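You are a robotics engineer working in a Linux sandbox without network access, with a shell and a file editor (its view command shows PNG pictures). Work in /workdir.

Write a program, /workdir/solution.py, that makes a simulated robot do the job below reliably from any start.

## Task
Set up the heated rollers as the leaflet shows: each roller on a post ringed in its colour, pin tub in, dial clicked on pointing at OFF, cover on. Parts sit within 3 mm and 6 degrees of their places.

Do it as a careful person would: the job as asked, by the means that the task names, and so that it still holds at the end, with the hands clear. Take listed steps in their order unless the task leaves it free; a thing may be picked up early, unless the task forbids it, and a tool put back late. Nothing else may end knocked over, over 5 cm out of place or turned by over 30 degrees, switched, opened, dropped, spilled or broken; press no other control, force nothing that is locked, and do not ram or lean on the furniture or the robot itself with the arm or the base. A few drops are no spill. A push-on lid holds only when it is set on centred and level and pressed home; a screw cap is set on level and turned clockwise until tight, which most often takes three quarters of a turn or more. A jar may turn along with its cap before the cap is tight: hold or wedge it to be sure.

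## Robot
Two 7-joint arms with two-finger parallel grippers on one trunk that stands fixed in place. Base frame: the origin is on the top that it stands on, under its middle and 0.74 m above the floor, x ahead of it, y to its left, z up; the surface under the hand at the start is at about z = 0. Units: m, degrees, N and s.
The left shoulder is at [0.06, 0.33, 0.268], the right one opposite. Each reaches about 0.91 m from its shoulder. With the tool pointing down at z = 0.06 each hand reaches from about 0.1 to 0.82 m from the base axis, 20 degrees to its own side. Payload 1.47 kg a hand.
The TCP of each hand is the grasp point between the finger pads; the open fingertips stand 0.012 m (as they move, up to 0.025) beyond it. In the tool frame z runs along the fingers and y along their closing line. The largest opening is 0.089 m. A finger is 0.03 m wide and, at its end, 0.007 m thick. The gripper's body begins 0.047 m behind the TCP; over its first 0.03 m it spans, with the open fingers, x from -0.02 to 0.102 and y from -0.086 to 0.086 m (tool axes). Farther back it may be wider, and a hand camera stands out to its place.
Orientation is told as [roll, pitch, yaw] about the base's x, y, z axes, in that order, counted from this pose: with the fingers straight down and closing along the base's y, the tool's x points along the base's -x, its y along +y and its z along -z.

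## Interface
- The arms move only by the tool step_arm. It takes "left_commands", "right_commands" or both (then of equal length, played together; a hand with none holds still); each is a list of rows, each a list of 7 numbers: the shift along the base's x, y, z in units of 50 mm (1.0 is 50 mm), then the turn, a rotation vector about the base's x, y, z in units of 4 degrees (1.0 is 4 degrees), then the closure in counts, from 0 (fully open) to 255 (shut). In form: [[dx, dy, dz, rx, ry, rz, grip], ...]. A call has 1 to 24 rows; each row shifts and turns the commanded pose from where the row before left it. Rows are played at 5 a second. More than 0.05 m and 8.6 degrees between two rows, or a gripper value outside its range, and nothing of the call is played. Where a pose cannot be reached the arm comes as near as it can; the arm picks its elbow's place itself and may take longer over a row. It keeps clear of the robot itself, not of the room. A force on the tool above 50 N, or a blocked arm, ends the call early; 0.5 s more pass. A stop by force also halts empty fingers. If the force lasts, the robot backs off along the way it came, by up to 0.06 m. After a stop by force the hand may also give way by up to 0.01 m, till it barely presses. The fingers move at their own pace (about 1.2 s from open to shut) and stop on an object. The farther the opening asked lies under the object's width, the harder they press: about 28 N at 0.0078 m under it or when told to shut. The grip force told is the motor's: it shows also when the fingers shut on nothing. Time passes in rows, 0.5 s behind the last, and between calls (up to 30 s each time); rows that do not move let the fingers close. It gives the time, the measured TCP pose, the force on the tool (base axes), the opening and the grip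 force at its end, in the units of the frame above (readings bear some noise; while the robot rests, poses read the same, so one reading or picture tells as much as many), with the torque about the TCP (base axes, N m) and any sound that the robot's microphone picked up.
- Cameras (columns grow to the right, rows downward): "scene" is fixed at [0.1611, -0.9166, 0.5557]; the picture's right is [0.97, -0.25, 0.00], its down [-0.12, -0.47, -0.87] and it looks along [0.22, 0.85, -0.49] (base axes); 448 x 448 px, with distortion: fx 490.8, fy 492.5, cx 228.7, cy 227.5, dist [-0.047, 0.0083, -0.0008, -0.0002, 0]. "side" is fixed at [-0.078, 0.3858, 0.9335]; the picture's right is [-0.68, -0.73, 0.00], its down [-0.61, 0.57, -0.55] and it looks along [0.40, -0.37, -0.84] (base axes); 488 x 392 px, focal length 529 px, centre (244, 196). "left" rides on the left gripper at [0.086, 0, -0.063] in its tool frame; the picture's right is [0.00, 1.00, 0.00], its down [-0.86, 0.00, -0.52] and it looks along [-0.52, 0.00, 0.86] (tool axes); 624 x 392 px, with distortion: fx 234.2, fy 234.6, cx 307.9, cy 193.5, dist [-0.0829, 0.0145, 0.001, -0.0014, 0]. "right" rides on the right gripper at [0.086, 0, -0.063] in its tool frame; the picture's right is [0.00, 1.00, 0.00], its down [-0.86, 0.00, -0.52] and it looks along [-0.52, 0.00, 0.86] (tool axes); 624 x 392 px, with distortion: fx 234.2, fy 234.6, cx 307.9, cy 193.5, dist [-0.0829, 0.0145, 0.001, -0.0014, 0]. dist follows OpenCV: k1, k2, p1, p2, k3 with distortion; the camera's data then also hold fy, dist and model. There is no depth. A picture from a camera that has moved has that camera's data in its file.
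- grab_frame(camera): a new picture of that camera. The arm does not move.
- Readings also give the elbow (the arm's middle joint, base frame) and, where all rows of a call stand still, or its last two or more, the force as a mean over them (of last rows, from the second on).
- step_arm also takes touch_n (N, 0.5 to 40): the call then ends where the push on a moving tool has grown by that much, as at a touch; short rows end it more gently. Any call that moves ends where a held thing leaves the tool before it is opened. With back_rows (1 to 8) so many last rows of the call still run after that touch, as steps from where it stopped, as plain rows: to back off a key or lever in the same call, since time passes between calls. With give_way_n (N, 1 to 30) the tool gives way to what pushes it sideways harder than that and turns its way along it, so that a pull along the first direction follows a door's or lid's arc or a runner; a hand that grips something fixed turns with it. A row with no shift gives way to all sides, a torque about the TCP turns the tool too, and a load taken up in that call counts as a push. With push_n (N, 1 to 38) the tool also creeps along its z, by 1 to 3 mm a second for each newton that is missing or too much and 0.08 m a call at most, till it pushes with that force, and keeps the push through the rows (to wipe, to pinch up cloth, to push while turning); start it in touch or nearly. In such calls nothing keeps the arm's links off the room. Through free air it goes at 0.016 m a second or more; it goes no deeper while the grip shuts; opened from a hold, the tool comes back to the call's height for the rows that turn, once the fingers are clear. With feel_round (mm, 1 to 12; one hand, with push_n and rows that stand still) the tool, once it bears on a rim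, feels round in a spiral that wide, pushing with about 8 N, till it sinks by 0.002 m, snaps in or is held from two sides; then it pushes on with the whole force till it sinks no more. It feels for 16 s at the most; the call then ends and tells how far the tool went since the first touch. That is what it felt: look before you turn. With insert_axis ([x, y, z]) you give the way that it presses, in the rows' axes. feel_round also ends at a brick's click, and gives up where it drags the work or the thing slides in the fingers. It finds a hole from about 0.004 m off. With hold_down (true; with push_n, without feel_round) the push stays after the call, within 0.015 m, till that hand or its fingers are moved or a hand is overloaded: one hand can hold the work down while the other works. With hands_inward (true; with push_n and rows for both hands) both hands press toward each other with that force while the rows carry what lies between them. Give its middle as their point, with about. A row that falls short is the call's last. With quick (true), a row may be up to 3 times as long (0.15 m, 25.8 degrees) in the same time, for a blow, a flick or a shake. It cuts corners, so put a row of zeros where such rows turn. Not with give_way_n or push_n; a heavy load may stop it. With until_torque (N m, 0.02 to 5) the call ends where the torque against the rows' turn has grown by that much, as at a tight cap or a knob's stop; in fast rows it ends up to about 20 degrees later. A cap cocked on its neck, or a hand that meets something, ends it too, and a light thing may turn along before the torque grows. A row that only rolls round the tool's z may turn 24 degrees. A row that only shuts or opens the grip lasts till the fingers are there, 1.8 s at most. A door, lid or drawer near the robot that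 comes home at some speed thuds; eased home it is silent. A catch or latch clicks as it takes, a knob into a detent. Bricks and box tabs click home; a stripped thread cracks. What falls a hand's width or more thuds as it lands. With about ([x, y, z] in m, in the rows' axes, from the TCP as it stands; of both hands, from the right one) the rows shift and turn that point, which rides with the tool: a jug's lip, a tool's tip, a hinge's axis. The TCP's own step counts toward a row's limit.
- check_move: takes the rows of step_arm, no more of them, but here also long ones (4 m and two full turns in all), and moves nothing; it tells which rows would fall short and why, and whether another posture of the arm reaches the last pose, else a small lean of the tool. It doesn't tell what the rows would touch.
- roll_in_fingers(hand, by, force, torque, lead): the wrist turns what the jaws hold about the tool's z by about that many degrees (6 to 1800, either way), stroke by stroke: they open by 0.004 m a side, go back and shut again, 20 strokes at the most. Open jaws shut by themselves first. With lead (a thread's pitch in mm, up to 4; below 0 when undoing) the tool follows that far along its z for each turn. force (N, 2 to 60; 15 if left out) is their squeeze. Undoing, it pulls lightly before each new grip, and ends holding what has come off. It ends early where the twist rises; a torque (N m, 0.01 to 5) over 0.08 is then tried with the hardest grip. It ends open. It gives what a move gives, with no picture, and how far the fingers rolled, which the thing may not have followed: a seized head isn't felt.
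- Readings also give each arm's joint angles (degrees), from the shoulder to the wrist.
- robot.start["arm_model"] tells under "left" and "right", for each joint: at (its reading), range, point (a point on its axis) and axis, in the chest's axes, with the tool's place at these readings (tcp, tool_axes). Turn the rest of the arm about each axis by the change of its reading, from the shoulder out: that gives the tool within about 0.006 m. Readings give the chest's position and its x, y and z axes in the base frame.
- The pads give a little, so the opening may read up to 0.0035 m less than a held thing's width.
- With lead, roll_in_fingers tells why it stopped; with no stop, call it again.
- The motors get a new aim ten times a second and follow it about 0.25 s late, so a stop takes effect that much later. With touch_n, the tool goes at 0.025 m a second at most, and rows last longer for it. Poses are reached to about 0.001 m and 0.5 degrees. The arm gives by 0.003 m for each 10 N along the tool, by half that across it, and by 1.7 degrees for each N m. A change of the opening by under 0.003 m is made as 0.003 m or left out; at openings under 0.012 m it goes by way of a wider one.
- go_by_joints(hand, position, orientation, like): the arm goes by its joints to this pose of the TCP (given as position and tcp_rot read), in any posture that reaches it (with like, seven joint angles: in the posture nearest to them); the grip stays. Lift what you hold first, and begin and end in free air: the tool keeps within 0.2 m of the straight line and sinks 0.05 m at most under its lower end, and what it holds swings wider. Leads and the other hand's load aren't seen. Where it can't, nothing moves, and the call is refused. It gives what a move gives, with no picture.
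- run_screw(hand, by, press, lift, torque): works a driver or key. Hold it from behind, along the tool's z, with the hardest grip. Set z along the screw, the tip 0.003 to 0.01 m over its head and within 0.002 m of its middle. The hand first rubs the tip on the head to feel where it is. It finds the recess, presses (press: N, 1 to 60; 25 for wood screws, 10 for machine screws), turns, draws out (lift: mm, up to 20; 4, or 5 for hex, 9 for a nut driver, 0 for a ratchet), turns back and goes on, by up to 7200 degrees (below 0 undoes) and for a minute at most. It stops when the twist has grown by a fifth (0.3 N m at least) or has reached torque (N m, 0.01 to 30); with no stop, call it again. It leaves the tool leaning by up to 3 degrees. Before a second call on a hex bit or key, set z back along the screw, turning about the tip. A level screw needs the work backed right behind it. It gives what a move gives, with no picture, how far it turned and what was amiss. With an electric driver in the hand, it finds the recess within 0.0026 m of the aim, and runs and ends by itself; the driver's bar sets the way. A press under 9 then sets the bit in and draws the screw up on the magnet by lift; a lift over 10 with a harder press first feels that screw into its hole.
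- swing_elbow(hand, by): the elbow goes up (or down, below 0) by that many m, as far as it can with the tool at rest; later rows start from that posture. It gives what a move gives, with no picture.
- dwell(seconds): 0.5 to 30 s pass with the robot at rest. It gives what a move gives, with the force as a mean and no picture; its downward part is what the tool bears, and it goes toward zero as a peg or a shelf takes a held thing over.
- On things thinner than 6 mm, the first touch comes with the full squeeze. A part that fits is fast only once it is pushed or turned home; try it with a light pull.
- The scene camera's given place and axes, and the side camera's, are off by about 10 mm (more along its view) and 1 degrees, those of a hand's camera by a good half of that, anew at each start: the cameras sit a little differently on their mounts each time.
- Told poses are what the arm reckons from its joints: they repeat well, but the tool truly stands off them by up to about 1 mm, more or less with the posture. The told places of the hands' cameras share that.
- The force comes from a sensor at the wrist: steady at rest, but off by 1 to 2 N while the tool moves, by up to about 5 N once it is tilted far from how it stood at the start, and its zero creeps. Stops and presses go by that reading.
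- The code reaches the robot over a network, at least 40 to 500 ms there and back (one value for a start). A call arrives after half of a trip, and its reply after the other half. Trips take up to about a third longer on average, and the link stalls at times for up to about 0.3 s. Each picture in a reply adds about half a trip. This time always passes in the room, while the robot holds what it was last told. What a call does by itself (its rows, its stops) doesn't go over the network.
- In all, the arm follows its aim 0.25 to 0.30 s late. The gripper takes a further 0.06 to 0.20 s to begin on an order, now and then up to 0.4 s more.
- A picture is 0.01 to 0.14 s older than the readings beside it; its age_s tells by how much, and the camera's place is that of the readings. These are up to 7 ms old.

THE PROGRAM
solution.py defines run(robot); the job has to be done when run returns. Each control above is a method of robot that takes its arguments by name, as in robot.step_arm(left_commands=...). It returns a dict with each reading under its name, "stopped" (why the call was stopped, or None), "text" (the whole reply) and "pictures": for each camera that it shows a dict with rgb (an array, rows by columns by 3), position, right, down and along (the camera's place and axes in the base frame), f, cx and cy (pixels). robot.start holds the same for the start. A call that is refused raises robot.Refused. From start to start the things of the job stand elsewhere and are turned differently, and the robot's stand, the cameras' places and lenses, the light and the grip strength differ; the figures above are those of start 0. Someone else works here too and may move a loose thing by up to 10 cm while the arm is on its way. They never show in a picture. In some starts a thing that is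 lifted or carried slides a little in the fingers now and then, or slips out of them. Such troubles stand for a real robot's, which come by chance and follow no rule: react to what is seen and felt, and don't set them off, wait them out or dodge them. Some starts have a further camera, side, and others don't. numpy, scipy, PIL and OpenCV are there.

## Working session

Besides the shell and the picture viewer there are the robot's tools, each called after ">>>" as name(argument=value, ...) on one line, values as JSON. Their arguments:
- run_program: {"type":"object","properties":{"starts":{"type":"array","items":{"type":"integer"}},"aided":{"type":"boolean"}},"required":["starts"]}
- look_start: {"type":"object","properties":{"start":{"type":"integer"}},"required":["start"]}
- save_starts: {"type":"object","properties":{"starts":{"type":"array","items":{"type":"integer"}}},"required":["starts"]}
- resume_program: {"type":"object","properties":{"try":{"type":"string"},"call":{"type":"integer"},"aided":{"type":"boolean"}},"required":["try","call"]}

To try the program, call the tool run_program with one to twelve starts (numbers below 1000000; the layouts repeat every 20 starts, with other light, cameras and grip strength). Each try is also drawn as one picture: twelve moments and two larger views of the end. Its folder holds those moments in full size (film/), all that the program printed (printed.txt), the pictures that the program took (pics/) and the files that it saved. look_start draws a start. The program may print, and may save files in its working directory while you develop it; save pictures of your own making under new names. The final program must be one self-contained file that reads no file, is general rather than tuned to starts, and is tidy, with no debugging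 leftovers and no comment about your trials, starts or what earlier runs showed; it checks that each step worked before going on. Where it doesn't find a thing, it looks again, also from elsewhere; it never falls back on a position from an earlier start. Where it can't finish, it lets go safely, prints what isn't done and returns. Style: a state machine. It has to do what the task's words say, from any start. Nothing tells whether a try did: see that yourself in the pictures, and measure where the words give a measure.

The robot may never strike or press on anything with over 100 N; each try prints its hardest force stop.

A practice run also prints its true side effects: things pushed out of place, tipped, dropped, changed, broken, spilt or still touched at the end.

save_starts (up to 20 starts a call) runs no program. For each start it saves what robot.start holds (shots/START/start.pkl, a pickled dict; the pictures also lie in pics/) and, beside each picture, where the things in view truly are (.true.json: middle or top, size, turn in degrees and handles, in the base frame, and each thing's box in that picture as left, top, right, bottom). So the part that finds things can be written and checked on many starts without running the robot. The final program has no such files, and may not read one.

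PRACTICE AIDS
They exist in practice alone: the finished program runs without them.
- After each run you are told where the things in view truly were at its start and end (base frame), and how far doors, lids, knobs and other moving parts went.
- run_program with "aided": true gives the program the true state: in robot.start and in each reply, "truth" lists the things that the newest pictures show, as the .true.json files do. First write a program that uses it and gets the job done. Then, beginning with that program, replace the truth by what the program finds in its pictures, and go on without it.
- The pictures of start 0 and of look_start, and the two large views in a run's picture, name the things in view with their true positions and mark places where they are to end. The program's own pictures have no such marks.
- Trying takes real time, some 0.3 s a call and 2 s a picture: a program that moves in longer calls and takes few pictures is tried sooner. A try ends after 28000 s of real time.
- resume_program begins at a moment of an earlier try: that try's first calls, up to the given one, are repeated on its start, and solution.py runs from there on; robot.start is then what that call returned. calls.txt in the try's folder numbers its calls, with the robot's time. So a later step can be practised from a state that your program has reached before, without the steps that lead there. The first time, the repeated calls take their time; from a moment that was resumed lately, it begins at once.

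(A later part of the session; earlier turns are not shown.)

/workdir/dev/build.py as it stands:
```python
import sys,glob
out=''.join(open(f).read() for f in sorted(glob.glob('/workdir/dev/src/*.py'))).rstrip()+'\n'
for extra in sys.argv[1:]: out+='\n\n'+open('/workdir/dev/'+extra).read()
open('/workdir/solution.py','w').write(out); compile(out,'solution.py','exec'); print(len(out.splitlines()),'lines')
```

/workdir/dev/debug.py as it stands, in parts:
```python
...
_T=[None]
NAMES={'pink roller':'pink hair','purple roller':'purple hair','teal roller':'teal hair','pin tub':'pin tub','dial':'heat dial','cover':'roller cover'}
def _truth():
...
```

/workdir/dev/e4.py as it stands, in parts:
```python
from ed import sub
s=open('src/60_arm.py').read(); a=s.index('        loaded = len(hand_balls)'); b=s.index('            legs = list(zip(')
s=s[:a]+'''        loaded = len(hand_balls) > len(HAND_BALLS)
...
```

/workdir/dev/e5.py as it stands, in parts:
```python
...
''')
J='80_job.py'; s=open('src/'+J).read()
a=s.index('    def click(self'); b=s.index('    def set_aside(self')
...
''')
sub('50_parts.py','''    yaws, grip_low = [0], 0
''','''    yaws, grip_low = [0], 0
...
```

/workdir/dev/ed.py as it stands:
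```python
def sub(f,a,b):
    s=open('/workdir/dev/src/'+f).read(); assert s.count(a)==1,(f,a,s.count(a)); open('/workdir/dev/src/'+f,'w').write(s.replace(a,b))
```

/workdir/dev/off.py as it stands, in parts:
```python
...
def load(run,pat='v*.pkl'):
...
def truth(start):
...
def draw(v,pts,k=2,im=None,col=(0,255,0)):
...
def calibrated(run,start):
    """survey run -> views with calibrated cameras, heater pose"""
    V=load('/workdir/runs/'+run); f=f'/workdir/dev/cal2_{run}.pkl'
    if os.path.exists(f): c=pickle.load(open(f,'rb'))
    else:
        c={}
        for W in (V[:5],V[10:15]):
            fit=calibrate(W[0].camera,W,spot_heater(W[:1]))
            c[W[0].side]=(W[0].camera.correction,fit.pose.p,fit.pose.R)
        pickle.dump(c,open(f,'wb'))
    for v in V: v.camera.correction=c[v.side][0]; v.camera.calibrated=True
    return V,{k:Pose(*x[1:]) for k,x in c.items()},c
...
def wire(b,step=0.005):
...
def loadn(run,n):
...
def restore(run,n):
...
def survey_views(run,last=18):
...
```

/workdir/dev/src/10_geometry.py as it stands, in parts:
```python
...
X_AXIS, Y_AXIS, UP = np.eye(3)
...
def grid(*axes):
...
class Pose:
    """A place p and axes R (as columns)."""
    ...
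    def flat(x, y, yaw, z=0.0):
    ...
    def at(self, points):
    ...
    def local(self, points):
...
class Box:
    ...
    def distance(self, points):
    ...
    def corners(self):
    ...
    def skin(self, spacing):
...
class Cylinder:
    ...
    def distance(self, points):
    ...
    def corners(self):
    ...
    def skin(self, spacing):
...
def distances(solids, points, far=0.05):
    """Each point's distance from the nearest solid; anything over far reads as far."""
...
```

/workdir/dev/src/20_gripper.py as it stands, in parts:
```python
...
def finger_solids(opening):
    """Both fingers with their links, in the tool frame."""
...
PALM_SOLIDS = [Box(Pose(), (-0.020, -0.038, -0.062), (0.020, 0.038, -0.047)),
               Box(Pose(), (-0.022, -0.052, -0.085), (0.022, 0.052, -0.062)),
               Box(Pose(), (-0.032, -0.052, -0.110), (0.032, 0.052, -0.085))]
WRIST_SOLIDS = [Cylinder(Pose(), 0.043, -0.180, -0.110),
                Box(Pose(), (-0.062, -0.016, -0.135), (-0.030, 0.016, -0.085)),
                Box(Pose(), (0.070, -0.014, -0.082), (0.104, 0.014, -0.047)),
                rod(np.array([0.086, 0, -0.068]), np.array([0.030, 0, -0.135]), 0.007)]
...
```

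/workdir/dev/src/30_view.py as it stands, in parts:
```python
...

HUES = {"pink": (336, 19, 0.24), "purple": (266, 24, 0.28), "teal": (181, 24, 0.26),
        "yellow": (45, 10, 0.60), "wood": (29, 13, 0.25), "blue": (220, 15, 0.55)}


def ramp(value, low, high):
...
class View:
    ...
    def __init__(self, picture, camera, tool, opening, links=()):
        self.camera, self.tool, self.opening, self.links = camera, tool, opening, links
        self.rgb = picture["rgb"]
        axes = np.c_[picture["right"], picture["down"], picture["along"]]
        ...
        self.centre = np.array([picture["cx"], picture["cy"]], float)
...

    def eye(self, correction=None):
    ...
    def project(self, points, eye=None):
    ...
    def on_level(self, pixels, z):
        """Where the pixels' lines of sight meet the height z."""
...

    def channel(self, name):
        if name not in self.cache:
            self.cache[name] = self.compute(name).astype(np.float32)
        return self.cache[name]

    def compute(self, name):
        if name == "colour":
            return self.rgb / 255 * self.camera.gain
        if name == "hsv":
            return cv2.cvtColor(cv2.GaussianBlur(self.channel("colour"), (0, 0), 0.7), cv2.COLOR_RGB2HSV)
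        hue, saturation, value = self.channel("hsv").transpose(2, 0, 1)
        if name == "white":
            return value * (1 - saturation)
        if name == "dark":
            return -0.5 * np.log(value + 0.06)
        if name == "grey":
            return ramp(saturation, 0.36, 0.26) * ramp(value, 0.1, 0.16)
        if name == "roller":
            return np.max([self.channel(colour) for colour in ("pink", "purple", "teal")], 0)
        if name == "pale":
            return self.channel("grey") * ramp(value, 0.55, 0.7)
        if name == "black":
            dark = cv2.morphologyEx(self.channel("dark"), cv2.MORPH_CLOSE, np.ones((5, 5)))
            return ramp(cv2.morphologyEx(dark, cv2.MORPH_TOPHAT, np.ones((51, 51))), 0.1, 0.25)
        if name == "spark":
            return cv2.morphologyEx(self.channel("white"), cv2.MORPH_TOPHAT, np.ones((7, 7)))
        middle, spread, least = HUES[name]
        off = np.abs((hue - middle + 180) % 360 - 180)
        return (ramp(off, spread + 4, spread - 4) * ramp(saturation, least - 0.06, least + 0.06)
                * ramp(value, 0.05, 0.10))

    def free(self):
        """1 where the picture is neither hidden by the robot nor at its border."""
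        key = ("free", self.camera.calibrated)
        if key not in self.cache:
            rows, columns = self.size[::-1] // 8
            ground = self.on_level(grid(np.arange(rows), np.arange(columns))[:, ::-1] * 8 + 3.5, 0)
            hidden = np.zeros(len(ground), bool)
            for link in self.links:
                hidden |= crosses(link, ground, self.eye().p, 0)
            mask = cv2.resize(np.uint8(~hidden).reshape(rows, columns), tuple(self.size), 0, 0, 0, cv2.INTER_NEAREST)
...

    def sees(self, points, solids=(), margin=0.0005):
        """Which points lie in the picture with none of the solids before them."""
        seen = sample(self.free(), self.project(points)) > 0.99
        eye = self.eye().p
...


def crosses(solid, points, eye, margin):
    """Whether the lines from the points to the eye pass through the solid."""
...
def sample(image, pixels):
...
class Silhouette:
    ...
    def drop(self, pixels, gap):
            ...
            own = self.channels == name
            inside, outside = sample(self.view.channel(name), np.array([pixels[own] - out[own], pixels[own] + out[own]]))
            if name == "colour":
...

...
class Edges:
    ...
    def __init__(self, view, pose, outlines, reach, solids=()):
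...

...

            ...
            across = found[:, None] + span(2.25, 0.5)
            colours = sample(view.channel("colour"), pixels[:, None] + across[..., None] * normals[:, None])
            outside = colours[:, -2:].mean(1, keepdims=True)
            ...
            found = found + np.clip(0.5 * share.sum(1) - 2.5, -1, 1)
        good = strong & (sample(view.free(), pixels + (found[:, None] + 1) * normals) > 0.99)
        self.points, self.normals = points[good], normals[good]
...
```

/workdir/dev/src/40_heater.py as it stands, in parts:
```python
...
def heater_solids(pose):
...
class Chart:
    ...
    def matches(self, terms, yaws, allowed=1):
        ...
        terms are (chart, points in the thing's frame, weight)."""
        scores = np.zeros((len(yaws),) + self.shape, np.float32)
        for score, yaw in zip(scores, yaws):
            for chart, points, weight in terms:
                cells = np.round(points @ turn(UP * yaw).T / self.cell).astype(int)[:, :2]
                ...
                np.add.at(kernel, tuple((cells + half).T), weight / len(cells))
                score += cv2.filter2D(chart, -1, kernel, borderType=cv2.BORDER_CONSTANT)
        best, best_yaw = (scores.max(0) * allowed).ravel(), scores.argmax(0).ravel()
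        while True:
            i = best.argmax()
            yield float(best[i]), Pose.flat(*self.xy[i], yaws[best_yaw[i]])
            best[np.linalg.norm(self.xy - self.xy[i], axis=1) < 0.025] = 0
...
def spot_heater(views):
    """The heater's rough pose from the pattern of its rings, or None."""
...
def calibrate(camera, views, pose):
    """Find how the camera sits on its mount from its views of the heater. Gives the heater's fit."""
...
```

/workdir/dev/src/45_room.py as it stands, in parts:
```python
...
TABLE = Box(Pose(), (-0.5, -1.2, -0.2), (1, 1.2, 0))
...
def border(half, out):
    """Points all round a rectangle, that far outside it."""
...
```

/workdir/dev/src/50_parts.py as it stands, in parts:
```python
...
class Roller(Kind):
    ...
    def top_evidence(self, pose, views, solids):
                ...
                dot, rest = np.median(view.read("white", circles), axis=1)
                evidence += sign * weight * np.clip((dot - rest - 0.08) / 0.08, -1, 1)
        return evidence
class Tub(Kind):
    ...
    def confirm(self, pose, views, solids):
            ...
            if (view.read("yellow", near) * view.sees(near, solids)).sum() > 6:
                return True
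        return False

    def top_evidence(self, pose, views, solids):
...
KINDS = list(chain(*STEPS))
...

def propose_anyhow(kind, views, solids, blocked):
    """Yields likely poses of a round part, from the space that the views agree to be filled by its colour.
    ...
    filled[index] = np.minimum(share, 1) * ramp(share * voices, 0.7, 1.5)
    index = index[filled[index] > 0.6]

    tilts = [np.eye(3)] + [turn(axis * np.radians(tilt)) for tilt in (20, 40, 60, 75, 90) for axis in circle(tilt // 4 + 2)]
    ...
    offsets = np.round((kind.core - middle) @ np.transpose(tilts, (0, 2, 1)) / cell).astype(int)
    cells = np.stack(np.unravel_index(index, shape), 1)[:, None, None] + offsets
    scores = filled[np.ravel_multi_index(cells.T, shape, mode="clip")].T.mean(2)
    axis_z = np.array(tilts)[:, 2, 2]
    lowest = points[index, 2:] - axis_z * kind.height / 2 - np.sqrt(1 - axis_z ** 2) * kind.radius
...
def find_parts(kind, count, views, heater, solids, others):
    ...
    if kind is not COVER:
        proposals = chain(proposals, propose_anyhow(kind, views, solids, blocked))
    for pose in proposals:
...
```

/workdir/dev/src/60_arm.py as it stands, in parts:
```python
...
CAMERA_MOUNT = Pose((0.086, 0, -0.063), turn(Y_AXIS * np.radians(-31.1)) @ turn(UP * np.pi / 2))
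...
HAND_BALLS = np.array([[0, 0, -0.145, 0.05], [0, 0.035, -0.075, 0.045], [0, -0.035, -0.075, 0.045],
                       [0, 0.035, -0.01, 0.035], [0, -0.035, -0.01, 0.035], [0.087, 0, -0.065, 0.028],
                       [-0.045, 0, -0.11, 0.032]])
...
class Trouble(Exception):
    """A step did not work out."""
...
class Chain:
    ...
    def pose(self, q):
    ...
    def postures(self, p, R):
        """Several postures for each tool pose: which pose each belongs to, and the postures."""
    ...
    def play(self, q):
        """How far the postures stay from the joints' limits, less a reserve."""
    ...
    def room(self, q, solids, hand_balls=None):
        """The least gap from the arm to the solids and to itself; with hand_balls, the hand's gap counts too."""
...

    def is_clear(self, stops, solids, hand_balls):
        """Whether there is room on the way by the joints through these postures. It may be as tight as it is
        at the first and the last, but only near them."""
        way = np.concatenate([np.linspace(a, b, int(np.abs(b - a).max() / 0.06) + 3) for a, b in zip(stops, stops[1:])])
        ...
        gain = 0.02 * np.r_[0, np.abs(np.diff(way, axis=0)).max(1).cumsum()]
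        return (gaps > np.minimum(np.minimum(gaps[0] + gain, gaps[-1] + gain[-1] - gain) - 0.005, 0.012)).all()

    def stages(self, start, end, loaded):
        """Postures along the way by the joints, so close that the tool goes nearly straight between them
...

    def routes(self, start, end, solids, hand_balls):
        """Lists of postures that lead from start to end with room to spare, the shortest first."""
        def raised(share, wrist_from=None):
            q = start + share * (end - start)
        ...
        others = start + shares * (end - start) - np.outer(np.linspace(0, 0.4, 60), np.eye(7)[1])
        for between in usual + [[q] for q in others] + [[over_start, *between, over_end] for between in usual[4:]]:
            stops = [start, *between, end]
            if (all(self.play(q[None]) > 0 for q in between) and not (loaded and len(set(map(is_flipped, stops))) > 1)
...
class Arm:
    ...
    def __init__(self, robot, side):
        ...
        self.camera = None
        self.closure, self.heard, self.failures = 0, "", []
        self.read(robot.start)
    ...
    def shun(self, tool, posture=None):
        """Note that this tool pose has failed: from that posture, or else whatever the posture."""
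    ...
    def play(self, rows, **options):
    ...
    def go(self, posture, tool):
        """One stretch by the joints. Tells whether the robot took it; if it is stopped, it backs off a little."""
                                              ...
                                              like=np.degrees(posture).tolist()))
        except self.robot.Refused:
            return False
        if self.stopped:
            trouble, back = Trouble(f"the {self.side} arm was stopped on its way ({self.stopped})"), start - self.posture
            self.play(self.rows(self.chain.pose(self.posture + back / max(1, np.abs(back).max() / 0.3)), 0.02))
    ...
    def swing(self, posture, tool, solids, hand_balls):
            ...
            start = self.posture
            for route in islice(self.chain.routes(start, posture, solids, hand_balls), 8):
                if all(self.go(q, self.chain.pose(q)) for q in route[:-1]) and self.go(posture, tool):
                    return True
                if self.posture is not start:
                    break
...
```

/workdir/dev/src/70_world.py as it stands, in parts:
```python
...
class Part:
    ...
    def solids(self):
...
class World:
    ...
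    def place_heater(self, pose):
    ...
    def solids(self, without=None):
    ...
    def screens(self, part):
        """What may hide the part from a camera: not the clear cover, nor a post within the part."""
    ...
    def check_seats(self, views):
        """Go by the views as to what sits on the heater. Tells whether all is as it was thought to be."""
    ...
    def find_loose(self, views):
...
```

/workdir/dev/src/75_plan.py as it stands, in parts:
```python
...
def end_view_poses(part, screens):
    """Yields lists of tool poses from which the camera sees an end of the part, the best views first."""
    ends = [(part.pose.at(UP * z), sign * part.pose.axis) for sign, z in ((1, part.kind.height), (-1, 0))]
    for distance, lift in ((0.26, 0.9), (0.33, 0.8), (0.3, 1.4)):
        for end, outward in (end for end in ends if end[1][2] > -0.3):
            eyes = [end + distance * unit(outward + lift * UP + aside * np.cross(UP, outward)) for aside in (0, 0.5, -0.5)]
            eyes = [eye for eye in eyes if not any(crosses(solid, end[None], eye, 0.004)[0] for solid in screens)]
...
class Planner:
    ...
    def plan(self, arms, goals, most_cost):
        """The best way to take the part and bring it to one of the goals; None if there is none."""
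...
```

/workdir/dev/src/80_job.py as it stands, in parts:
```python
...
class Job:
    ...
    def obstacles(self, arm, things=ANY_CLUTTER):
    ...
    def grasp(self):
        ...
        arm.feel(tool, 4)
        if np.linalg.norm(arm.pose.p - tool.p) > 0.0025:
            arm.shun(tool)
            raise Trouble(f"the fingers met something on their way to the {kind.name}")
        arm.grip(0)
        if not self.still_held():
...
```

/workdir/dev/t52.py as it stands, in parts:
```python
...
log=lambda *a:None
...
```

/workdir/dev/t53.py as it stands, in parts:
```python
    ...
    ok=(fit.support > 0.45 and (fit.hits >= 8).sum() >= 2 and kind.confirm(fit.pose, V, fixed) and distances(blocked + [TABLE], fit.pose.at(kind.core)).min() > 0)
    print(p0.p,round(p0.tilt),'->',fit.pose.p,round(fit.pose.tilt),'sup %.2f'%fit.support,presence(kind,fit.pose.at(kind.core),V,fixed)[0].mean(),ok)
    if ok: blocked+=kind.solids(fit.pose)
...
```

```bash
cd /workdir/dev; python - <<'E'
from ed import sub
s=open('src/30_view.py').read()
a=s.index('    def channel(self, name):'); b=s.index('    def sees(self')
s=s[:a]+'''    def channel(self, name):
        """The picture of one quality of the pixels, in LEVELS steps to 1."""
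        if name not in self.cache:
            self.cache[name] = np.uint8(np.clip(self.compute(name) * LEVELS + 0.5, 0, 255))
        return self.cache[name]

    def compute(self, name):
        if name == "roller":
            return np.max([self.channel(colour) for colour in ("pink", "purple", "teal")], 0) / LEVELS
        if name == "black":
            dark = cv2.morphologyEx(self.channel("dark"), cv2.MORPH_CLOSE, np.ones((5, 5)))
            return ramp(cv2.morphologyEx(dark, cv2.MORPH_TOPHAT, np.ones((51, 51))) / LEVELS, 0.1, 0.25)
        if name == "spark":
            return cv2.morphologyEx(self.channel("white"), cv2.MORPH_TOPHAT, np.ones((7, 7))) / LEVELS
        colours = cv2.GaussianBlur(self.rgb * np.float32(self.camera.gain / 255), (0, 0), 0.7)
        hue, saturation, value = cv2.split(cv2.cvtColor(colours, cv2.COLOR_RGB2HSV))
        if name == "white":
            return value * (1 - saturation)
        if name == "dark":
            return -0.5 * np.log((value + 0.06) / 1.2)
        if name == "grey":
            return ramp(saturation, 0.36, 0.26) * ramp(value, 0.1, 0.16)
        if name == "pale":
            return ramp(saturation, 0.36, 0.26) * ramp(value, 0.55, 0.7)

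        def likeness(middle, spread, least, most):
            return ramp(np.abs((hue - middle + 180) % 360 - 180), spread + 4, spread - 4) * ramp(saturation, least, most)

        plain = likeness(*HUES[name]) * ramp(value, 0.05, 0.10)
        return np.maximum(plain, likeness(*GLARE_HUES[name]) * ramp(value, 0.72, 0.84)) if name in GLARE_HUES else plain

    def free(self):
        """Nonzero where the picture is neither hidden by the robot nor at its border."""
        key = ("free", self.camera.calibrated)
        if key not in self.cache:
            rows, columns = self.size[::-1] // 8
            ground = self.on_level(grid(np.arange(rows), np.arange(columns))[:, ::-1] * 8 + 3.5, 0)
            hidden = np.zeros(len(ground), bool)
            for link in self.links:
                hidden |= crosses(link, ground, self.eye().p, 0)
            mask = cv2.resize(np.uint8(~hidden).reshape(rows, columns), tuple(self.size), 0, 0, 0, cv2.INTER_NEAREST)
            for solid in finger_solids(self.opening) + PALM_SOLIDS:
                pixels = np.clip(self.project(self.tool.at(solid.corners())), -2000, 2000)
                cv2.fillConvexPoly(mask, cv2.convexHull(np.round(pixels).astype(np.int32)), 0)
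            width = 5 if self.camera.calibrated else 41
            mask = cv2.erode(mask, np.ones((width, width), np.uint8))
            mask[:3], mask[-3:], mask[:, :3], mask[:, -3:] = 0, 0, 0, 0
            self.cache[key] = mask * 255
        return self.cache[key]

    def is_free(self, pixels):
        return sample(self.free(), pixels) > 252

    def read_pixels(self, name, pixels):
        """A channel's values at these pixels; with "colour", their red, green and blue."""
        if name == "colour":
            return sample(self.rgb, pixels) * (self.camera.gain / 255)
        return sample(self.channel(name), pixels) / np.float32(LEVELS)

    def read(self, name, points):
        return self.read_pixels(name, self.project(points))

'''+s[b:]
open('src/30_view.py','w').write(s)
f='30_view.py'
sub(f,'''HUES = {"pink": (336, 19, 0.24), "purple": (266, 24, 0.28), "teal": (181, 24, 0.26),
        "yellow": (45, 10, 0.60), "wood": (29, 13, 0.25), "blue": (220, 15, 0.55)}
''','''# Each colour's hue with its spread, and the saturations from which it counts at all and in full; glare pales some.
HUES = {"pink": (336, 19, 0.18, 0.30), "purple": (266, 24, 0.22, 0.34), "teal": (181, 24, 0.20, 0.32),
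        "yellow": (45, 10, 0.54, 0.66), "wood": (29, 13, 0.19, 0.31), "blue": (220, 15, 0.49, 0.61)}
GLARE_HUES = {"pink": (320, 30, 0.07, 0.13), "purple": (268, 16, 0.16, 0.23)}
LEVELS = 160
''')
sub(f,'self.rgb = picture["rgb"]','self.rgb = np.ascontiguousarray(picture["rgb"], np.uint8)')
sub(f,'seen = sample(self.free(), self.project(points)) > 0.99','seen = self.is_free(self.project(points))')
sub(f,'inside, outside = sample(self.view.channel(name), np.array([pixels[own] - out[own], pixels[own] + out[own]]))','inside, outside = self.view.read_pixels(name, np.array([pixels[own] - out[own], pixels[own] + out[own]]))')
sub(f,'colours = sample(view.channel("colour"), pixels[:, None]','colours = view.read_pixels("colour", pixels[:, None]')
sub(f,'good = strong & (sample(view.free(), pixels + (found[:, None] + 1) * normals) > 0.99)','good = strong & view.is_free(pixels + (found[:, None] + 1) * normals)')
sub(f,'"""Nonzero where','"""255 where')
f='40_heater.py'
sub(f,'''        scores = np.zeros((len(yaws),) + self.shape, np.float32)
        for score, yaw in zip(scores, yaws):
''','''        best, best_yaw = np.full((2, len(self.xy)), -np.inf)
        for yaw in yaws:
            score = np.zeros(len(self.xy))
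''')
sub(f,'''                score += cv2.filter2D(chart, -1, kernel, borderType=cv2.BORDER_CONSTANT)
        best, best_yaw = (scores.max(0) * allowed).ravel(), scores.argmax(0).ravel()
''','''                score += cv2.filter2D(chart, -1, kernel, borderType=cv2.BORDER_CONSTANT).ravel()
            best_yaw[score > best] = yaw
            best = np.maximum(best, score)
        best *= np.ravel(allowed)
''')
sub(f,'Pose.flat(*self.xy[i], yaws[best_yaw[i]])','Pose.flat(*self.xy[i], best_yaw[i])')
f='50_parts.py'
sub(f,'np.clip((dot - rest - 0.08) / 0.08, -1, 1)','np.clip((dot - min(rest, 0.72) - 0.08) / 0.08, -1, 1)')
sub(f,'''    index = index[filled[index] > 0.6]
''','''    over_heater = heater_solids(heater)[0].distance(points[index] * (1, 1, 0)) < 0.01
    index = index[(filled[index] > 0.6) & (over_heater | (points[index, 2] < 0.07))]
''')
sub(f,'''    cells = np.stack(np.unravel_index(index, shape), 1)[:, None, None] + offsets
    scores = filled[np.ravel_multi_index(cells.T, shape, mode="clip")].T.mean(2)
''','''    cells = np.stack(np.unravel_index(index, shape), 1)[:, None]
    scores = np.transpose([filled[np.ravel_multi_index((cells + core).T, shape, mode="clip")].mean(0) for core in offsets])
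''')
sub(f,'def propose_anyhow(kind, views, solids, blocked):','def propose_anyhow(kind, views, solids, heater, blocked):')
sub(f,'propose_anyhow(kind, views, solids, blocked))','propose_anyhow(kind, views, solids, heater, blocked))')
sub(f,'''                return True
        return False
''','''                return True
        return False
''')
E
OMP_NUM_THREADS=1 python t52.py 024_start408
```

```text
start 85 MB now, 82 peak
views 99 MB now, 99 peak
heater 117 MB now, 125 peak
seats 145 MB now, 150 peak
furn 183 MB now, 183 peak 3.8674347400665283
pink roller 3 199 MB now, 198 peak 6.8
purple roller 4 175 MB now, 198 peak 8.7
teal roller 4 175 MB now, 198 peak 9.1
pin tub 1 201 MB now, 198 peak 2.7
dial 1 204 MB now, 199 peak 4.1
cover 1 211 MB now, 206 peak 2.7
{('free', True): 244, 'pink': 244, 'purple': 244, 'teal': 244, np.str_('dark'): 244, np.str_('white'): 244, 'roller': 244, 'yellow': 244, 'wood': 244, 'pale': 244, 'blue': 244, 'grey': 244, 'spark': 244, 'black': 244}
```

```bash
cd /workdir/dev; cat > t57.py <<'E'
from off import *
import off,re
off.log=lambda *a:None
NAMES={'pink roller':'pink hair','purple roller':'purple hair','teal roller':'teal hair','pin tub':'pin tub','dial':'heat dial','cover':'roller cover'}
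for d in sorted(glob.glob('/workdir/runs/'+sys.argv[2]))[int(sys.argv[1])::2]:
    run=os.path.basename(d); st=int(run.split('start')[1])
    if st==319: continue
    V=survey_views(run); T=truth(st); t0=time.time()
    for f in sorted(glob.glob(d+'/t0*.pkl'))[:18]:
        for t in pickle.load(open(f,'rb')):
            if not any(u['name']==t['name'] and np.linalg.norm(np.subtract(u['centre'],t['centre']))<0.01 for u in T): T.append(t)
    for side in('right','left'):
        W=[v for v in V if v.side==side]; fit=calibrate(W[0].camera,W,spot_heater(W[:5]))
    w=World(); w.place_heater(fit.pose); w.check_seats(V); w.find_loose(V); out=[]
    for k in KINDS:
        P=[p for p in w.parts if p.kind is k]
        if len(P)!=len(k.seats): out.append('MISSING %s'%k.name)
        for p in P:
            c=p.pose.at(UP*k.height/2); t=min((t for t in T if NAMES[k.name] in t['name']),key=lambda t:np.linalg.norm(t['centre']-c)); e=np.linalg.norm(t['centre']-c)*1000
            if p.seat or e>2.8 or abs(t['tilt']-p.pose.tilt)>4 or (not p.sure and t['tilt']<70): out.append('%s %s e%.1f tilt %d/%d %s'%(k.name[:4],c.round(2),e,p.pose.tilt,t['tilt'],'' if p.sure else 'unsure'))
    print(st,'%.0fs'%(time.time()-t0),'sup %.2f'%fit.support,len(w.furnishings),len(w.boards),len(w.spots),out,flush=True)
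E
export OMP_NUM_THREADS=1; python t57.py 0 '02[0234]_start*' > /tmp/a0 2>&1 & python t57.py 1 '02[0234]_start*' > /tmp/a1 2>&1; wait; cat /tmp/a0 /tmp/a1
```

```text
Still running in the background as job /tmp/bash_jobs.1000/405ff1e0b400 (pid 21937).
```

```bash
cd /workdir/dev; grep -h 'TROUBLE\|PLAN\|SHUN' ../runs/024_start402/log.txt | cut -c1-170 | head -40
```

```text
[91] PLAN pink roller [0.3578 0.1891 0.008 ] tilt 0 left phi 0 cost 0.5 seat  [ 25. -27.   0. 143.   0.  64. -55.]
[137] PLAN pink roller [0.4217 0.3479 0.0079] tilt 0 left phi 0 cost 0.5 seat  [ -3. -21.  -0. 138.   0.  63.  30.]
[194] PLAN purple roller [0.4368 0.281  0.008 ] tilt 0 left phi 0 cost 0.8 seat  [  7. -17.  -0. 135.   0.  62. -48.]
[245] PLAN purple roller [0.2941 0.3271 0.0079] tilt 0 left phi 15 cost 1.3 seat  [  -7.  -37.   -0.  148.    8.   81. -150.]
[294] PLAN purple roller [0.422  0.1502 0.008 ] tilt 0 left phi 0 cost 0.4 seat  [  26.  -12.   -0.  130.    0.   62. -154.]
[349] PLAN teal roller [0.4218 0.2162 0.008 ] tilt 0 left phi 0 cost 0.5 seat  [ 17. -17.  -0. 135.   0.  62.   8.]
[395] PLAN teal roller [0.3249 0.26   0.008 ] tilt 0 left phi 0 cost 1.0 seat  [ 15. -40.   0. 152.   0.  68.  37.]
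[441] PLAN teal roller [0.371  0.1362 0.008 ] tilt 0 left phi 0 cost 0.5 seat  [ 32. -20.  -0. 137.   0.  62.  24.]
[493] PLAN teal roller [0.3179 0.3802 0.006 ] tilt 11 right phi -30 cost 4.4 seat  [ 68.  48.  -1.  53.  10.  62. 154.]
[558] PLAN pink roller [0.219 0.385 0.019] tilt 90 left phi -105 cost 17.2 (array([0.424, 0.24 , 0.027]), 90) STEEP [  78.  -29.  -56.  140.  145.  -80. -153.]
[588] TROUBLE the fingers met something on their way to the pink roller
[710] PLAN purple roller [0.2168 0.1452 0.016 ] tilt 90 left phi -45 cost 6.1 seat  [148. -59. -27. 163. -51. 111. 141.]
[779] PLAN pink roller [0.2184 0.3856 0.019 ] tilt 90 right phi -105 cost 12.2 (array([0.424, 0.24 , 0.027]), 90) STEEP [ 57.  56.  33.  44. -13.  69.  92.]
[811] TROUBLE the fingers met something on their way to the pink roller
[916] TROUBLE no pink roller can be reached
[1020] PLAN pink roller [0.2195 0.385  0.019 ] tilt 90 left phi -105 cost 17.1 (array([0.424, 0.24 , 0.027]), 90) STEEP [  78.  -29.  -56.  140.  145.  -80. -153.]
[1045] TROUBLE the fingers met something on their way to the pink roller
[1151] PLAN pink roller [0.2189 0.3848 0.019 ] tilt 90 right phi -105 cost 12.4 (array([0.424, 0.24 , 0.027]), 90) STEEP [ 57.  56.  33.  44. -13.  69.  92.]
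[1184] TROUBLE the fingers met something on their way to the pink roller
[1285] TROUBLE no pink roller can be reached
[1387] PLAN pink roller [0.2191 0.3853 0.019 ] tilt 90 left phi -105 cost 17.3 (array([0.424, 0.24 , 0.027]), 90) STEEP [  78.  -29.  -56.  140.  145.  -80. -153.]
[1452] PLAN pink roller [0.424 0.24  0.027] tilt 90 right phi 75 cost 5.1 seat  [  65.   30.    2.   79.  -16.   66. -107.]
[1510] PLAN pin tub [ 0.2329 -0.2811  0.0081] tilt 0 right phi 15 cost 2.2 seat  [-11. -43.  22. 152.  11.  84. 163.]
[1588] PLAN dial [ 0.258  -0.4217  0.008 ] tilt 0 right phi 15 cost 6.9 seat  [ -57.  -25.    9.  149. -157.  -53.   95.]
[1682] PLAN cover [ 0.3937 -0.396   0.0081] tilt 0 right phi 0 cost 0.1 seat  [ -11.  -27.   -0.  135.    0.   71. -101.]
```

```bash
cd /workdir/dev; for r in "570 592" "800 815" "1036 1048" "1176 1187" "1400 1425"; do W=230 ./lg 024_start402 $r 'seated' | grep -v go_b | head -14; echo; done
```

```text
[580]   step l 5  [0.174, 0.3943, 0.1344] [-15.7, -14.5, 166.1] F [-0.5, -0.5, 0.2] w 0.0483   
[581]   step l 2  [0.1738, 0.3934, 0.09] [-15.8, -14.7, 166.2] F [-0.6, -0.8, 0.1] w 0.0483   
[582] LOOK 58 left look
[582] refit sup 0.88 [51] [ 0.873  -0.2484 -0.0403] [-0.0034 -0.0106  0.1304] ev 0.9
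[582] STATE grasp s075
[584]   step l 1  [0.1748, 0.3933, 0.0903] [-15.1, -14.5, 166.0] F [-0.2, -0.7, 0.1] w 0.0483   
[588]   step l 13 {'touch_n': 4} [0.1776, 0.393, 0.0429] [-16.2, -13.9, 166.2] F [0.9, -1.4, 6.0] w 0.0483  TOUCH 13
[588] TROUBLE the fingers met something on their way to the pink roller
[588] STATE recover s076

[803]   step r 5  [0.1741, 0.3942, 0.1347] [-15.5, -14.3, 166.1] F [-0.5, 0.0, -0.6] w 0.048   
[805]   step r 2  [0.1727, 0.3946, 0.0895] [-15.5, -14.8, 165.7] F [-1.5, -0.2, -0.7] w 0.048   
[806] LOOK 78 right look
[806] refit sup 0.73 [51] [ 4.0626  0.2381 -0.0258] [-0.0025 -0.0078  0.2796] ev 0.7
[806] STATE grasp s093
[808]   step r 1  [0.1767, 0.3938, 0.0902] [-15.6, -14.3, 166.2] F [-1.0, 0.0, -0.5] w 0.048   
[811]   step r 13 {'touch_n': 4} [0.1781, 0.3942, 0.0435] [-16.0, -14.1, 166.2] F [-1.3, 0.1, -0.3] w 0.048  TOUCH 13
[811] TROUBLE the fingers met something on their way to the pink roller
[811] STATE recover s094

[1038]   step l 5  [0.1746, 0.394, 0.1348] [-15.4, -14.7, 166.5] F [0.5, -0.2, 0.2] w 0.048   
[1039]   step l 2  [0.1741, 0.3933, 0.0902] [-15.4, -14.8, 166.1] F [0.5, 0.0, 0.7] w 0.048   
[1040] LOOK 107 left look
[1040] refit sup 0.88 [52] [ 0.4655 -0.2189 -0.0363] [-0.0038 -0.012  -0.096 ] ev 0.9
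[1040] STATE grasp s107
[1042]   step l 1  [0.1748, 0.3929, 0.0903] [-15.3, -14.2, 166.0] F [0.3, 0.0, 0.7] w 0.048   
[1045]   step l 13 {'touch_n': 4} [0.1783, 0.3929, 0.0421] [-16.4, -13.6, 166.9] F [-0.5, -1.5, 12.5] w 0.048  TOUCH 13
[1045] TROUBLE the fingers met something on their way to the pink roller
[1045] STATE recover s108

[1177]   step r 2  [0.1731, 0.3935, 0.0899] [-15.5, -14.5, 166.1] F [-1.1, -0.2, -0.6] w 0.048   
[1178] LOOK 122 right look
[1178] refit sup 0.65 [52] [ 3.4566  0.5383 -0.0315] [-0.0027 -0.0083 -0.0958] ev 0.7
[1178] STATE grasp s115
[1180]   step r 1  [0.1767, 0.3942, 0.0903] [-15.5, -14.5, 166.1] F [-0.8, 0.0, -0.9] w 0.048   
[1184]   step r 13 {'touch_n': 4} [0.1776, 0.3941, 0.0438] [-15.6, -14.4, 166.1] F [-1.7, -0.7, 0.0] w 0.048  TOUCH 13
[1184] TROUBLE the fingers met something on their way to the pink roller
[1184] STATE recover s116

[1405]   step l 5  [0.1755, 0.3933, 0.1355] [-15.4, -14.5, 166.3] F [0.6, 0.5, 0.0] w 0.048   
[1406]   step l 2  [0.1739, 0.3941, 0.0902] [-15.5, -14.6, 165.9] F [0.3, 0.7, 0.1] w 0.048   
[1407] LOOK 151 left look
[1407] refit sup 0.92 [52] [ 0.5696 -0.5482 -0.04  ] [-0.0032 -0.0098 -0.1783] ev 0.9
[1407] STATE grasp s129
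[1409]   step l 1  [0.1741, 0.3939, 0.0904] [-15.4, -14.4, 165.8] F [0.3, 1.0, 0.1] w 0.048   
[1412]   step l 13 {'touch_n': 4} [0.1746, 0.3932, 0.0393] [-15.7, -14.6, 166.1] F [0.5, 0.5, -0.3] w 0.048   
[1414]   step l 1  [0.1749, 0.3932, 0.0393] [-15.7, -14.6, 166.1] F [0.6, 0.7, 0.3] w 0.0371   
[1414] STATE carry s130
[1416]   step l 5  [0.1743, 0.3934, 0.0892] [-15.7, -14.7, 166.3] F [0.3, 0.1, -0.2] w 0.0371   
[1417]   step l 2  [0.1745, 0.3929, 0.135] [-15.7, -14.7, 166.3] F [0.4, 0.7, -0.4] w 0.0371   
[1420]   step l 5  [0.2613, 0.3928, 0.224] [-16.1, -14.6, 165.9] F [0.5, 0.8, -0.8] w 0.0371   
[1424] STATE set_aside s131
```

```bash
cat /tmp/a0 /tmp/a1 | cut -c1-220; cd /workdir/dev; cat > t58.py <<'E'
from off import *
run='024_start402'; v=loadn(run,58); job=restore(run,75); w=job.world
T=pickle.load(open(f'/workdir/runs/{run}/t058.pkl','rb')); print([(t['name'],t['centre'],t.get('size'),t.get('yaw')) for t in T if 'hair' not in t['name'] or t['centre'][0]<0.2])
print([(b.pose.p.round(3),b.half.round(3),np.degrees(np.arctan2(b.pose.R[1,0],b.pose.R[0,0])).round(1)) for b in w.furnishings])
tool=w.parts[[i for i,p in enumerate(w.parts) if p is job.plan.part][0]].pose@job.plan.hold
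im=draw(v,wire(w.furnishings[2],0.01),2); draw(v,tool.at(np.concatenate([s.corners() for s in finger_solids(0.048)])),2,im,(255,0,0))
for name,S in (('fingers',finger_solids(0.048)),('palm',PALM_SOLIDS),('wrist',WRIST_SOLIDS)):
    print(name,[round(distances(w.furnishings,tool.at(s.skin(0.003))).min()*1000,1) for s in S],[round(distances(w.boards+[TABLE],tool.at(s.skin(0.003))).min()*1000,1) for s in S])
cv2.imwrite('/workdir/view/a.png',im)
E
python t58.py
```

```text
102 48s sup 0.97 6 2 165 []
107 47s sup 0.96 6 2 164 ['purp [0.13 0.25 0.03] e1.2 tilt 0/0 unsure']
116 47s sup 0.96 6 2 174 ['purp [0.05 0.24 0.03] e2.1 tilt 0/0 unsure']
202 49s sup 0.96 6 2 164 ['teal [0.32 0.39 0.04] e1.2 tilt 10/11 unsure']
206 48s sup 0.96 6 2 185 ['teal [0.37 0.39 0.04] e1.4 tilt 16/16 unsure']
209 40s sup 0.96 6 2 154 []
304 35s sup 0.97 6 2 139 []
310 34s sup 0.94 6 2 159 []
314 34s sup 0.95 6 2 169 ['teal [0.29 0.39 0.04] e2.0 tilt 14/14 unsure']
400 37s sup 0.96 6 2 157 ['purp [0.49 0.17 0.03] e1.7 tilt 49/48 unsure']
402 37s sup 0.96 6 2 161 ['teal [0.32 0.39 0.04] e1.4 tilt 11/11 unsure']
406 37s sup 0.96 6 2 190 ['teal [0.37 0.39 0.04] e1.3 tilt 16/16 unsure']
408 37s sup 0.96 6 2 143 []
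415 41s sup 0.96 6 2 151 []
417 38s sup 0.95 6 2 162 []
105 48s sup 0.95 6 2 137 ['dial [ 0.21 -0.55  0.01] e1.6 tilt 24/26 unsure']
111 48s sup 0.96 6 2 166 []
118 48s sup 0.96 6 2 157 []
203 48s sup 0.96 6 2 155 []
208 48s sup 0.95 6 2 159 []
211 39s sup 0.94 6 2 158 []
308 36s sup 0.95 6 2 153 []
312 34s sup 0.95 6 2 181 []
401 35s sup 0.95 6 2 205 []
405 36s sup 0.96 6 2 151 ['dial [ 0.21 -0.55  0.01] e3.2 tilt 23/26 unsure']
407 37s sup 0.96 6 2 174 ['purp [0.12 0.25 0.03] e1.0 tilt 0/0 unsure']
413 37s sup 0.96 6 2 150 []
416 37s sup 0.96 6 2 174 []
418 38s sup 0.97 6 2 165 []
[('roller heater', [0.283, -0.063, 0.051], [0.335, 0.205, 0.102], 167.0), ('pink hair roller', [0.187, 0.397, 0.019], [0.038, 0.038, 0.068], 72.0), ('purple hair roller', [0.184, 0.145, 0.016], [0.032, 0.032, 0.068], -89.0), ('pin tub', [0.233, -0.279, 0.033], [0.048, 0.048, 0.05], -97.0), ('roller cover', [0.392, -0.394, 0.065], [0.24, 0.19, 0.113], -91.0), ('heat dial', [0.258, -0.42, 0.017], [0.034, 0.033, 0.018], 53.0), ('roller board', [0.34, 0.251, 0.004], [0.25, 0.23, 0.008], -90.0)]
[(array([ 0.605, -0.118,  0.127]), array([0.148, 0.21 , 0.01 ]), np.float64(-0.3)), (array([ 0.663, -0.118,  0.06 ]), array([0.065, 0.21 , 0.06 ]), np.float64(-0.3)), (array([0.364, 0.521, 0.045]), array([0.147, 0.117, 0.045]), np.float64(0.0)), (array([0.364, 0.521, 0.08 ]), array([0.117, 0.087, 0.08 ]), np.float64(0.0)), (array([ 0.366, -0.631,  0.025]), array([0.152, 0.082, 0.025]), np.float64(0.0)), (array([ 0.366, -0.631,  0.045]), array([0.122, 0.052, 0.045]), np.float64(0.0))]
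fingers [np.float64(48.2), np.float64(50.0), np.float64(50.0), np.float64(50.0), np.float64(50.0), np.float64(50.0), np.float64(15.4), np.float64(20.1), np.float64(9.6), np.float64(13.0), np.float64(12.1), np.float64(22.2)] [np.float64(6.7), np.float64(15.4), np.float64(45.9), np.float64(42.7), np.float64(50.0), np.float64(50.0), np.float64(20.9), np.float64(33.1), np.float64(50.0), np.float64(50.0), np.float64(50.0), np.float64(50.0)]
palm [np.float64(4.3), np.float64(12.0), np.float64(30.0)] [np.float64(50.0), np.float64(50.0), np.float64(50.0)]
wrist [np.float64(50.0), np.float64(50.0), np.float64(28.9), np.float64(45.2)] [np.float64(50.0), np.float64(50.0), np.float64(46.4), np.float64(50.0)]
```

View /workdir/view/a.png

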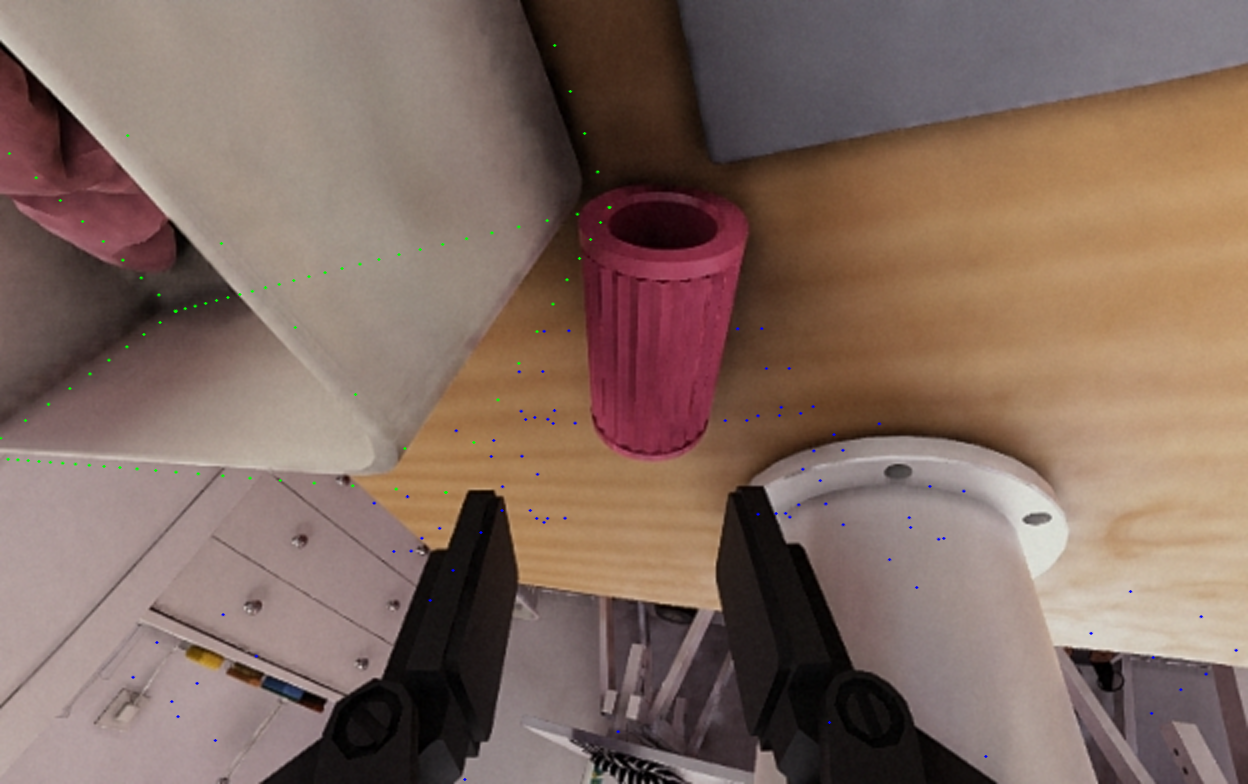

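```bash
cd /workdir/dev; python - <<'E'
from ed import sub
f='80_job.py'
sub(f,'''        if np.linalg.norm(arm.pose.p - tool.p) > 0.0025:
            arm.shun(tool)
            raise Trouble(f"the fingers met something on their way to the {kind.name}")
''','''        short = tool.local(arm.pose.p)
        if np.linalg.norm(short) > 0.006:
            arm.shun(tool)
            raise Trouble(f"the fingers met something on their way to the {kind.name}")
        self.plan.hold = self.plan.hold @ Pose(short * (1, 0, 1))
''')
f='60_arm.py'
sub(f,'''    def routes(self, start, end, solids, hand_balls):
        """Lists of postures that lead from start to end with room to spare, the shortest first."""
''','''    def routes(self, start, end, solids, hand_balls, way_back=()):
        """Lists of postures that lead from start to end with room to spare, the shortest first.
        way_back are the postures through which the arm came to start, the latest first."""
''')
sub(f,'''        for between in usual + [[q] for q in others] + [[over_start, *between, over_end] for between in usual[4:]]:
''','''        lifted = [[over_start, *between, over_end] for between in usual[4:]]
        retraced = [[*way_back[:k + 1], *between] for k in range(len(way_back)) for between in usual]
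        for between in usual + [[q] for q in others] + lifted + retraced:
''')
sub(f,'''            for route in islice(self.chain.routes(start, posture, solids, hand_balls), 8):
                if all(self.go(q, self.chain.pose(q)) for q in route[:-1]) and self.go(posture, tool):
                    return True
''','''            for route in islice(self.chain.routes(start, posture, solids, hand_balls, self.way_back), 8):
                if all(self.go(q, self.chain.pose(q)) for q in route[:-1]) and self.go(posture, tool):
                    return True
''')
sub(f,'''        except self.robot.Refused:
            return False
        if self.stopped:''','''        except self.robot.Refused:
            return False
        self.way_back = [start] + self.way_back[:3]
        if self.stopped:''')
sub(f,'self.closure, self.heard, self.failures = 0, "", []','self.closure, self.heard, self.failures, self.way_back = 0, "", [], []')
f='75_plan.py'
sub(f,'''    for distance, lift in ((0.26, 0.9), (0.33, 0.8), (0.3, 1.4)):
        for end, outward in (end for end in ends if end[1][2] > -0.3):
''','''    for end, outward in sorted(ends, key=lambda end: abs(end[0][0] + 0.2 * end[1][0] - 0.35)):
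        for distance, lift in ((0.26, 0.9), (0.33, 0.8), (0.3, 1.4)) if outward[2] > -0.3 else ():
''')
E
cat > t59.py <<'E'
from off import *
job=restore('024_start408',38); arm=job.arms[1]; job.arm=arm
back=[np.radians(q) for q in ([125, -52, 2, 165, -17, 79, -126],[45, -53, -1, 170, -32, 56, -153])]
for wb in ((),back):
    t=time.time(); r=next(arm.chain.routes(arm.posture,job.plan.contact.posture,job.obstacles(arm,job.world.solids()),HAND_BALLS,wb),None)
    print(r and np.degrees(r).round(),time.time()-t)
part=[p for p in job.world.parts if p.pose.tilt>45 and p.pose.p[0]<0.3][0]
for tools in end_view_poses(part,job.world.screens(part)): print(len(tools),(tools[0]@CAMERA_MOUNT).p)
E
python t59.py
```

```text
None 0.26805901527404785
None 0.3612215518951416
36 [0.4171 0.1971 0.1899]
36 [0.4815 0.197  0.2221]
36 [0.3982 0.1972 0.2601]
36 [-0.0374  0.1978  0.1899]
36 [-0.1019  0.1979  0.2221]
36 [-0.0185  0.1978  0.2601]
```

```bash
cd /workdir/dev; cat >> t59.py <<'E'
print(np.degrees(arm.chain.limits).T, np.degrees(arm.posture), np.degrees(arm.chain.play(np.array(back))))
S=job.obstacles(arm,job.world.solids())
for a,b in ((arm.posture,back[0]),(back[0],back[1]),(back[1],job.plan.contact.posture)):
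    print((arm.chain.room(np.linspace(a,b,20),S,HAND_BALLS)*1000).round())
E
python t59.py | tail -6
```

```text
36 [-0.0185  0.1978  0.2601]
[[-175. -116. -175.   -3. -175.  -95. -175.]
 [ 175.  118.  175.  181.  175.  178.  175.]] [ 126.8   -6.4   31.6  149.2   -8.8   96.2 -121.4] [10.  5.]
[22. 21. 19. 17. 16. 14. 13. 12. 11. 11. 11. 11. 11. 12. 13. 15. 17. 18. 20. 23.]
[23. 19. 18. 18. 17. 17. 17. 17. 18. 18. 18. 18. 18. 18. 19. 19. 19. 19. 20. 20.]
[20. 32. 42. 43. 45. 47. 50. 53. 57. 61. 65. 65. 65. 65. 65. 65. 65. 65. 57. 38.]
```

```bash
cd /workdir/dev; python - <<'E'
from ed import sub
f='60_arm.py'
sub(f,'''    def is_clear(self, stops, solids, hand_balls):
        """Whether there is room on the way by the joints through these postures. It may be as tight as it is
        at the first and the last, but only near them."""''','''    def is_clear(self, stops, solids, hand_balls, margin):
        """Whether the way by the joints through these postures keeps the margin. It may be as tight as it is
        at the first and the last, but only near them."""''')
sub(f,'- 0.005, 0.012)).all()','- 0.005, margin)).all()')
sub(f,'''        for between in usual + [[q] for q in others] + lifted + retraced:
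            stops = [start, *between, end]
            if (all(self.play(q[None]) > 0 for q in between) and not (loaded and len(set(map(is_flipped, stops))) > 1)
                    and self.is_clear(stops, solids, hand_balls)):
                yield [q for a, b in zip(stops, stops[1:]) for q in self.stages(a, b, loaded)]
''','''        for ways, margin in ((usual + [[q] for q in others] + lifted, 0.012), (retraced, 0.006)):
            for stops in ([start, *between, end] for between in ways):
                if ((self.play(np.array(stops))[1:-1] > -4 * (0.012 - margin)).all()
                        and not (loaded and len(set(map(is_flipped, stops))) > 1)
                        and self.is_clear(stops, solids, hand_balls, margin)):
                    yield [q for a, b in zip(stops, stops[1:]) for q in self.stages(a, b, loaded)]
''')
sub(f,'''        for ways, margin in ((usual + [[q] for q in others] + lifted, 0.012), (retraced, 0.006)):
            for stops in ([start, *between, end] for between in ways):
                if ((self.play(np.array(stops))[1:-1] > -4 * (0.012 - margin)).all()
''','''        for ways, margin, least_play in ((usual + [[q] for q in others] + lifted, 0.012, 0), (retraced, 0.006, -0.05)):
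            for stops in ([start, *between, end] for between in ways):
                if ((self.play(np.array(stops))[1:-1] > least_play).all()
''')
E
python t59.py | head -6; python build.py debug.py
```

```text
None 0.2974107265472412
[[ 125.  -52.    2.  165.  -17.   79. -126.]
 [  45.  -53.   -1.  170.  -32.   56. -153.]
 [  16.   15.   -0.   97.    1.   83.    5.]] 0.3327512741088867
36 [0.4171 0.1971 0.1899]
36 [0.4815 0.197  0.2221]
2363 lines
```

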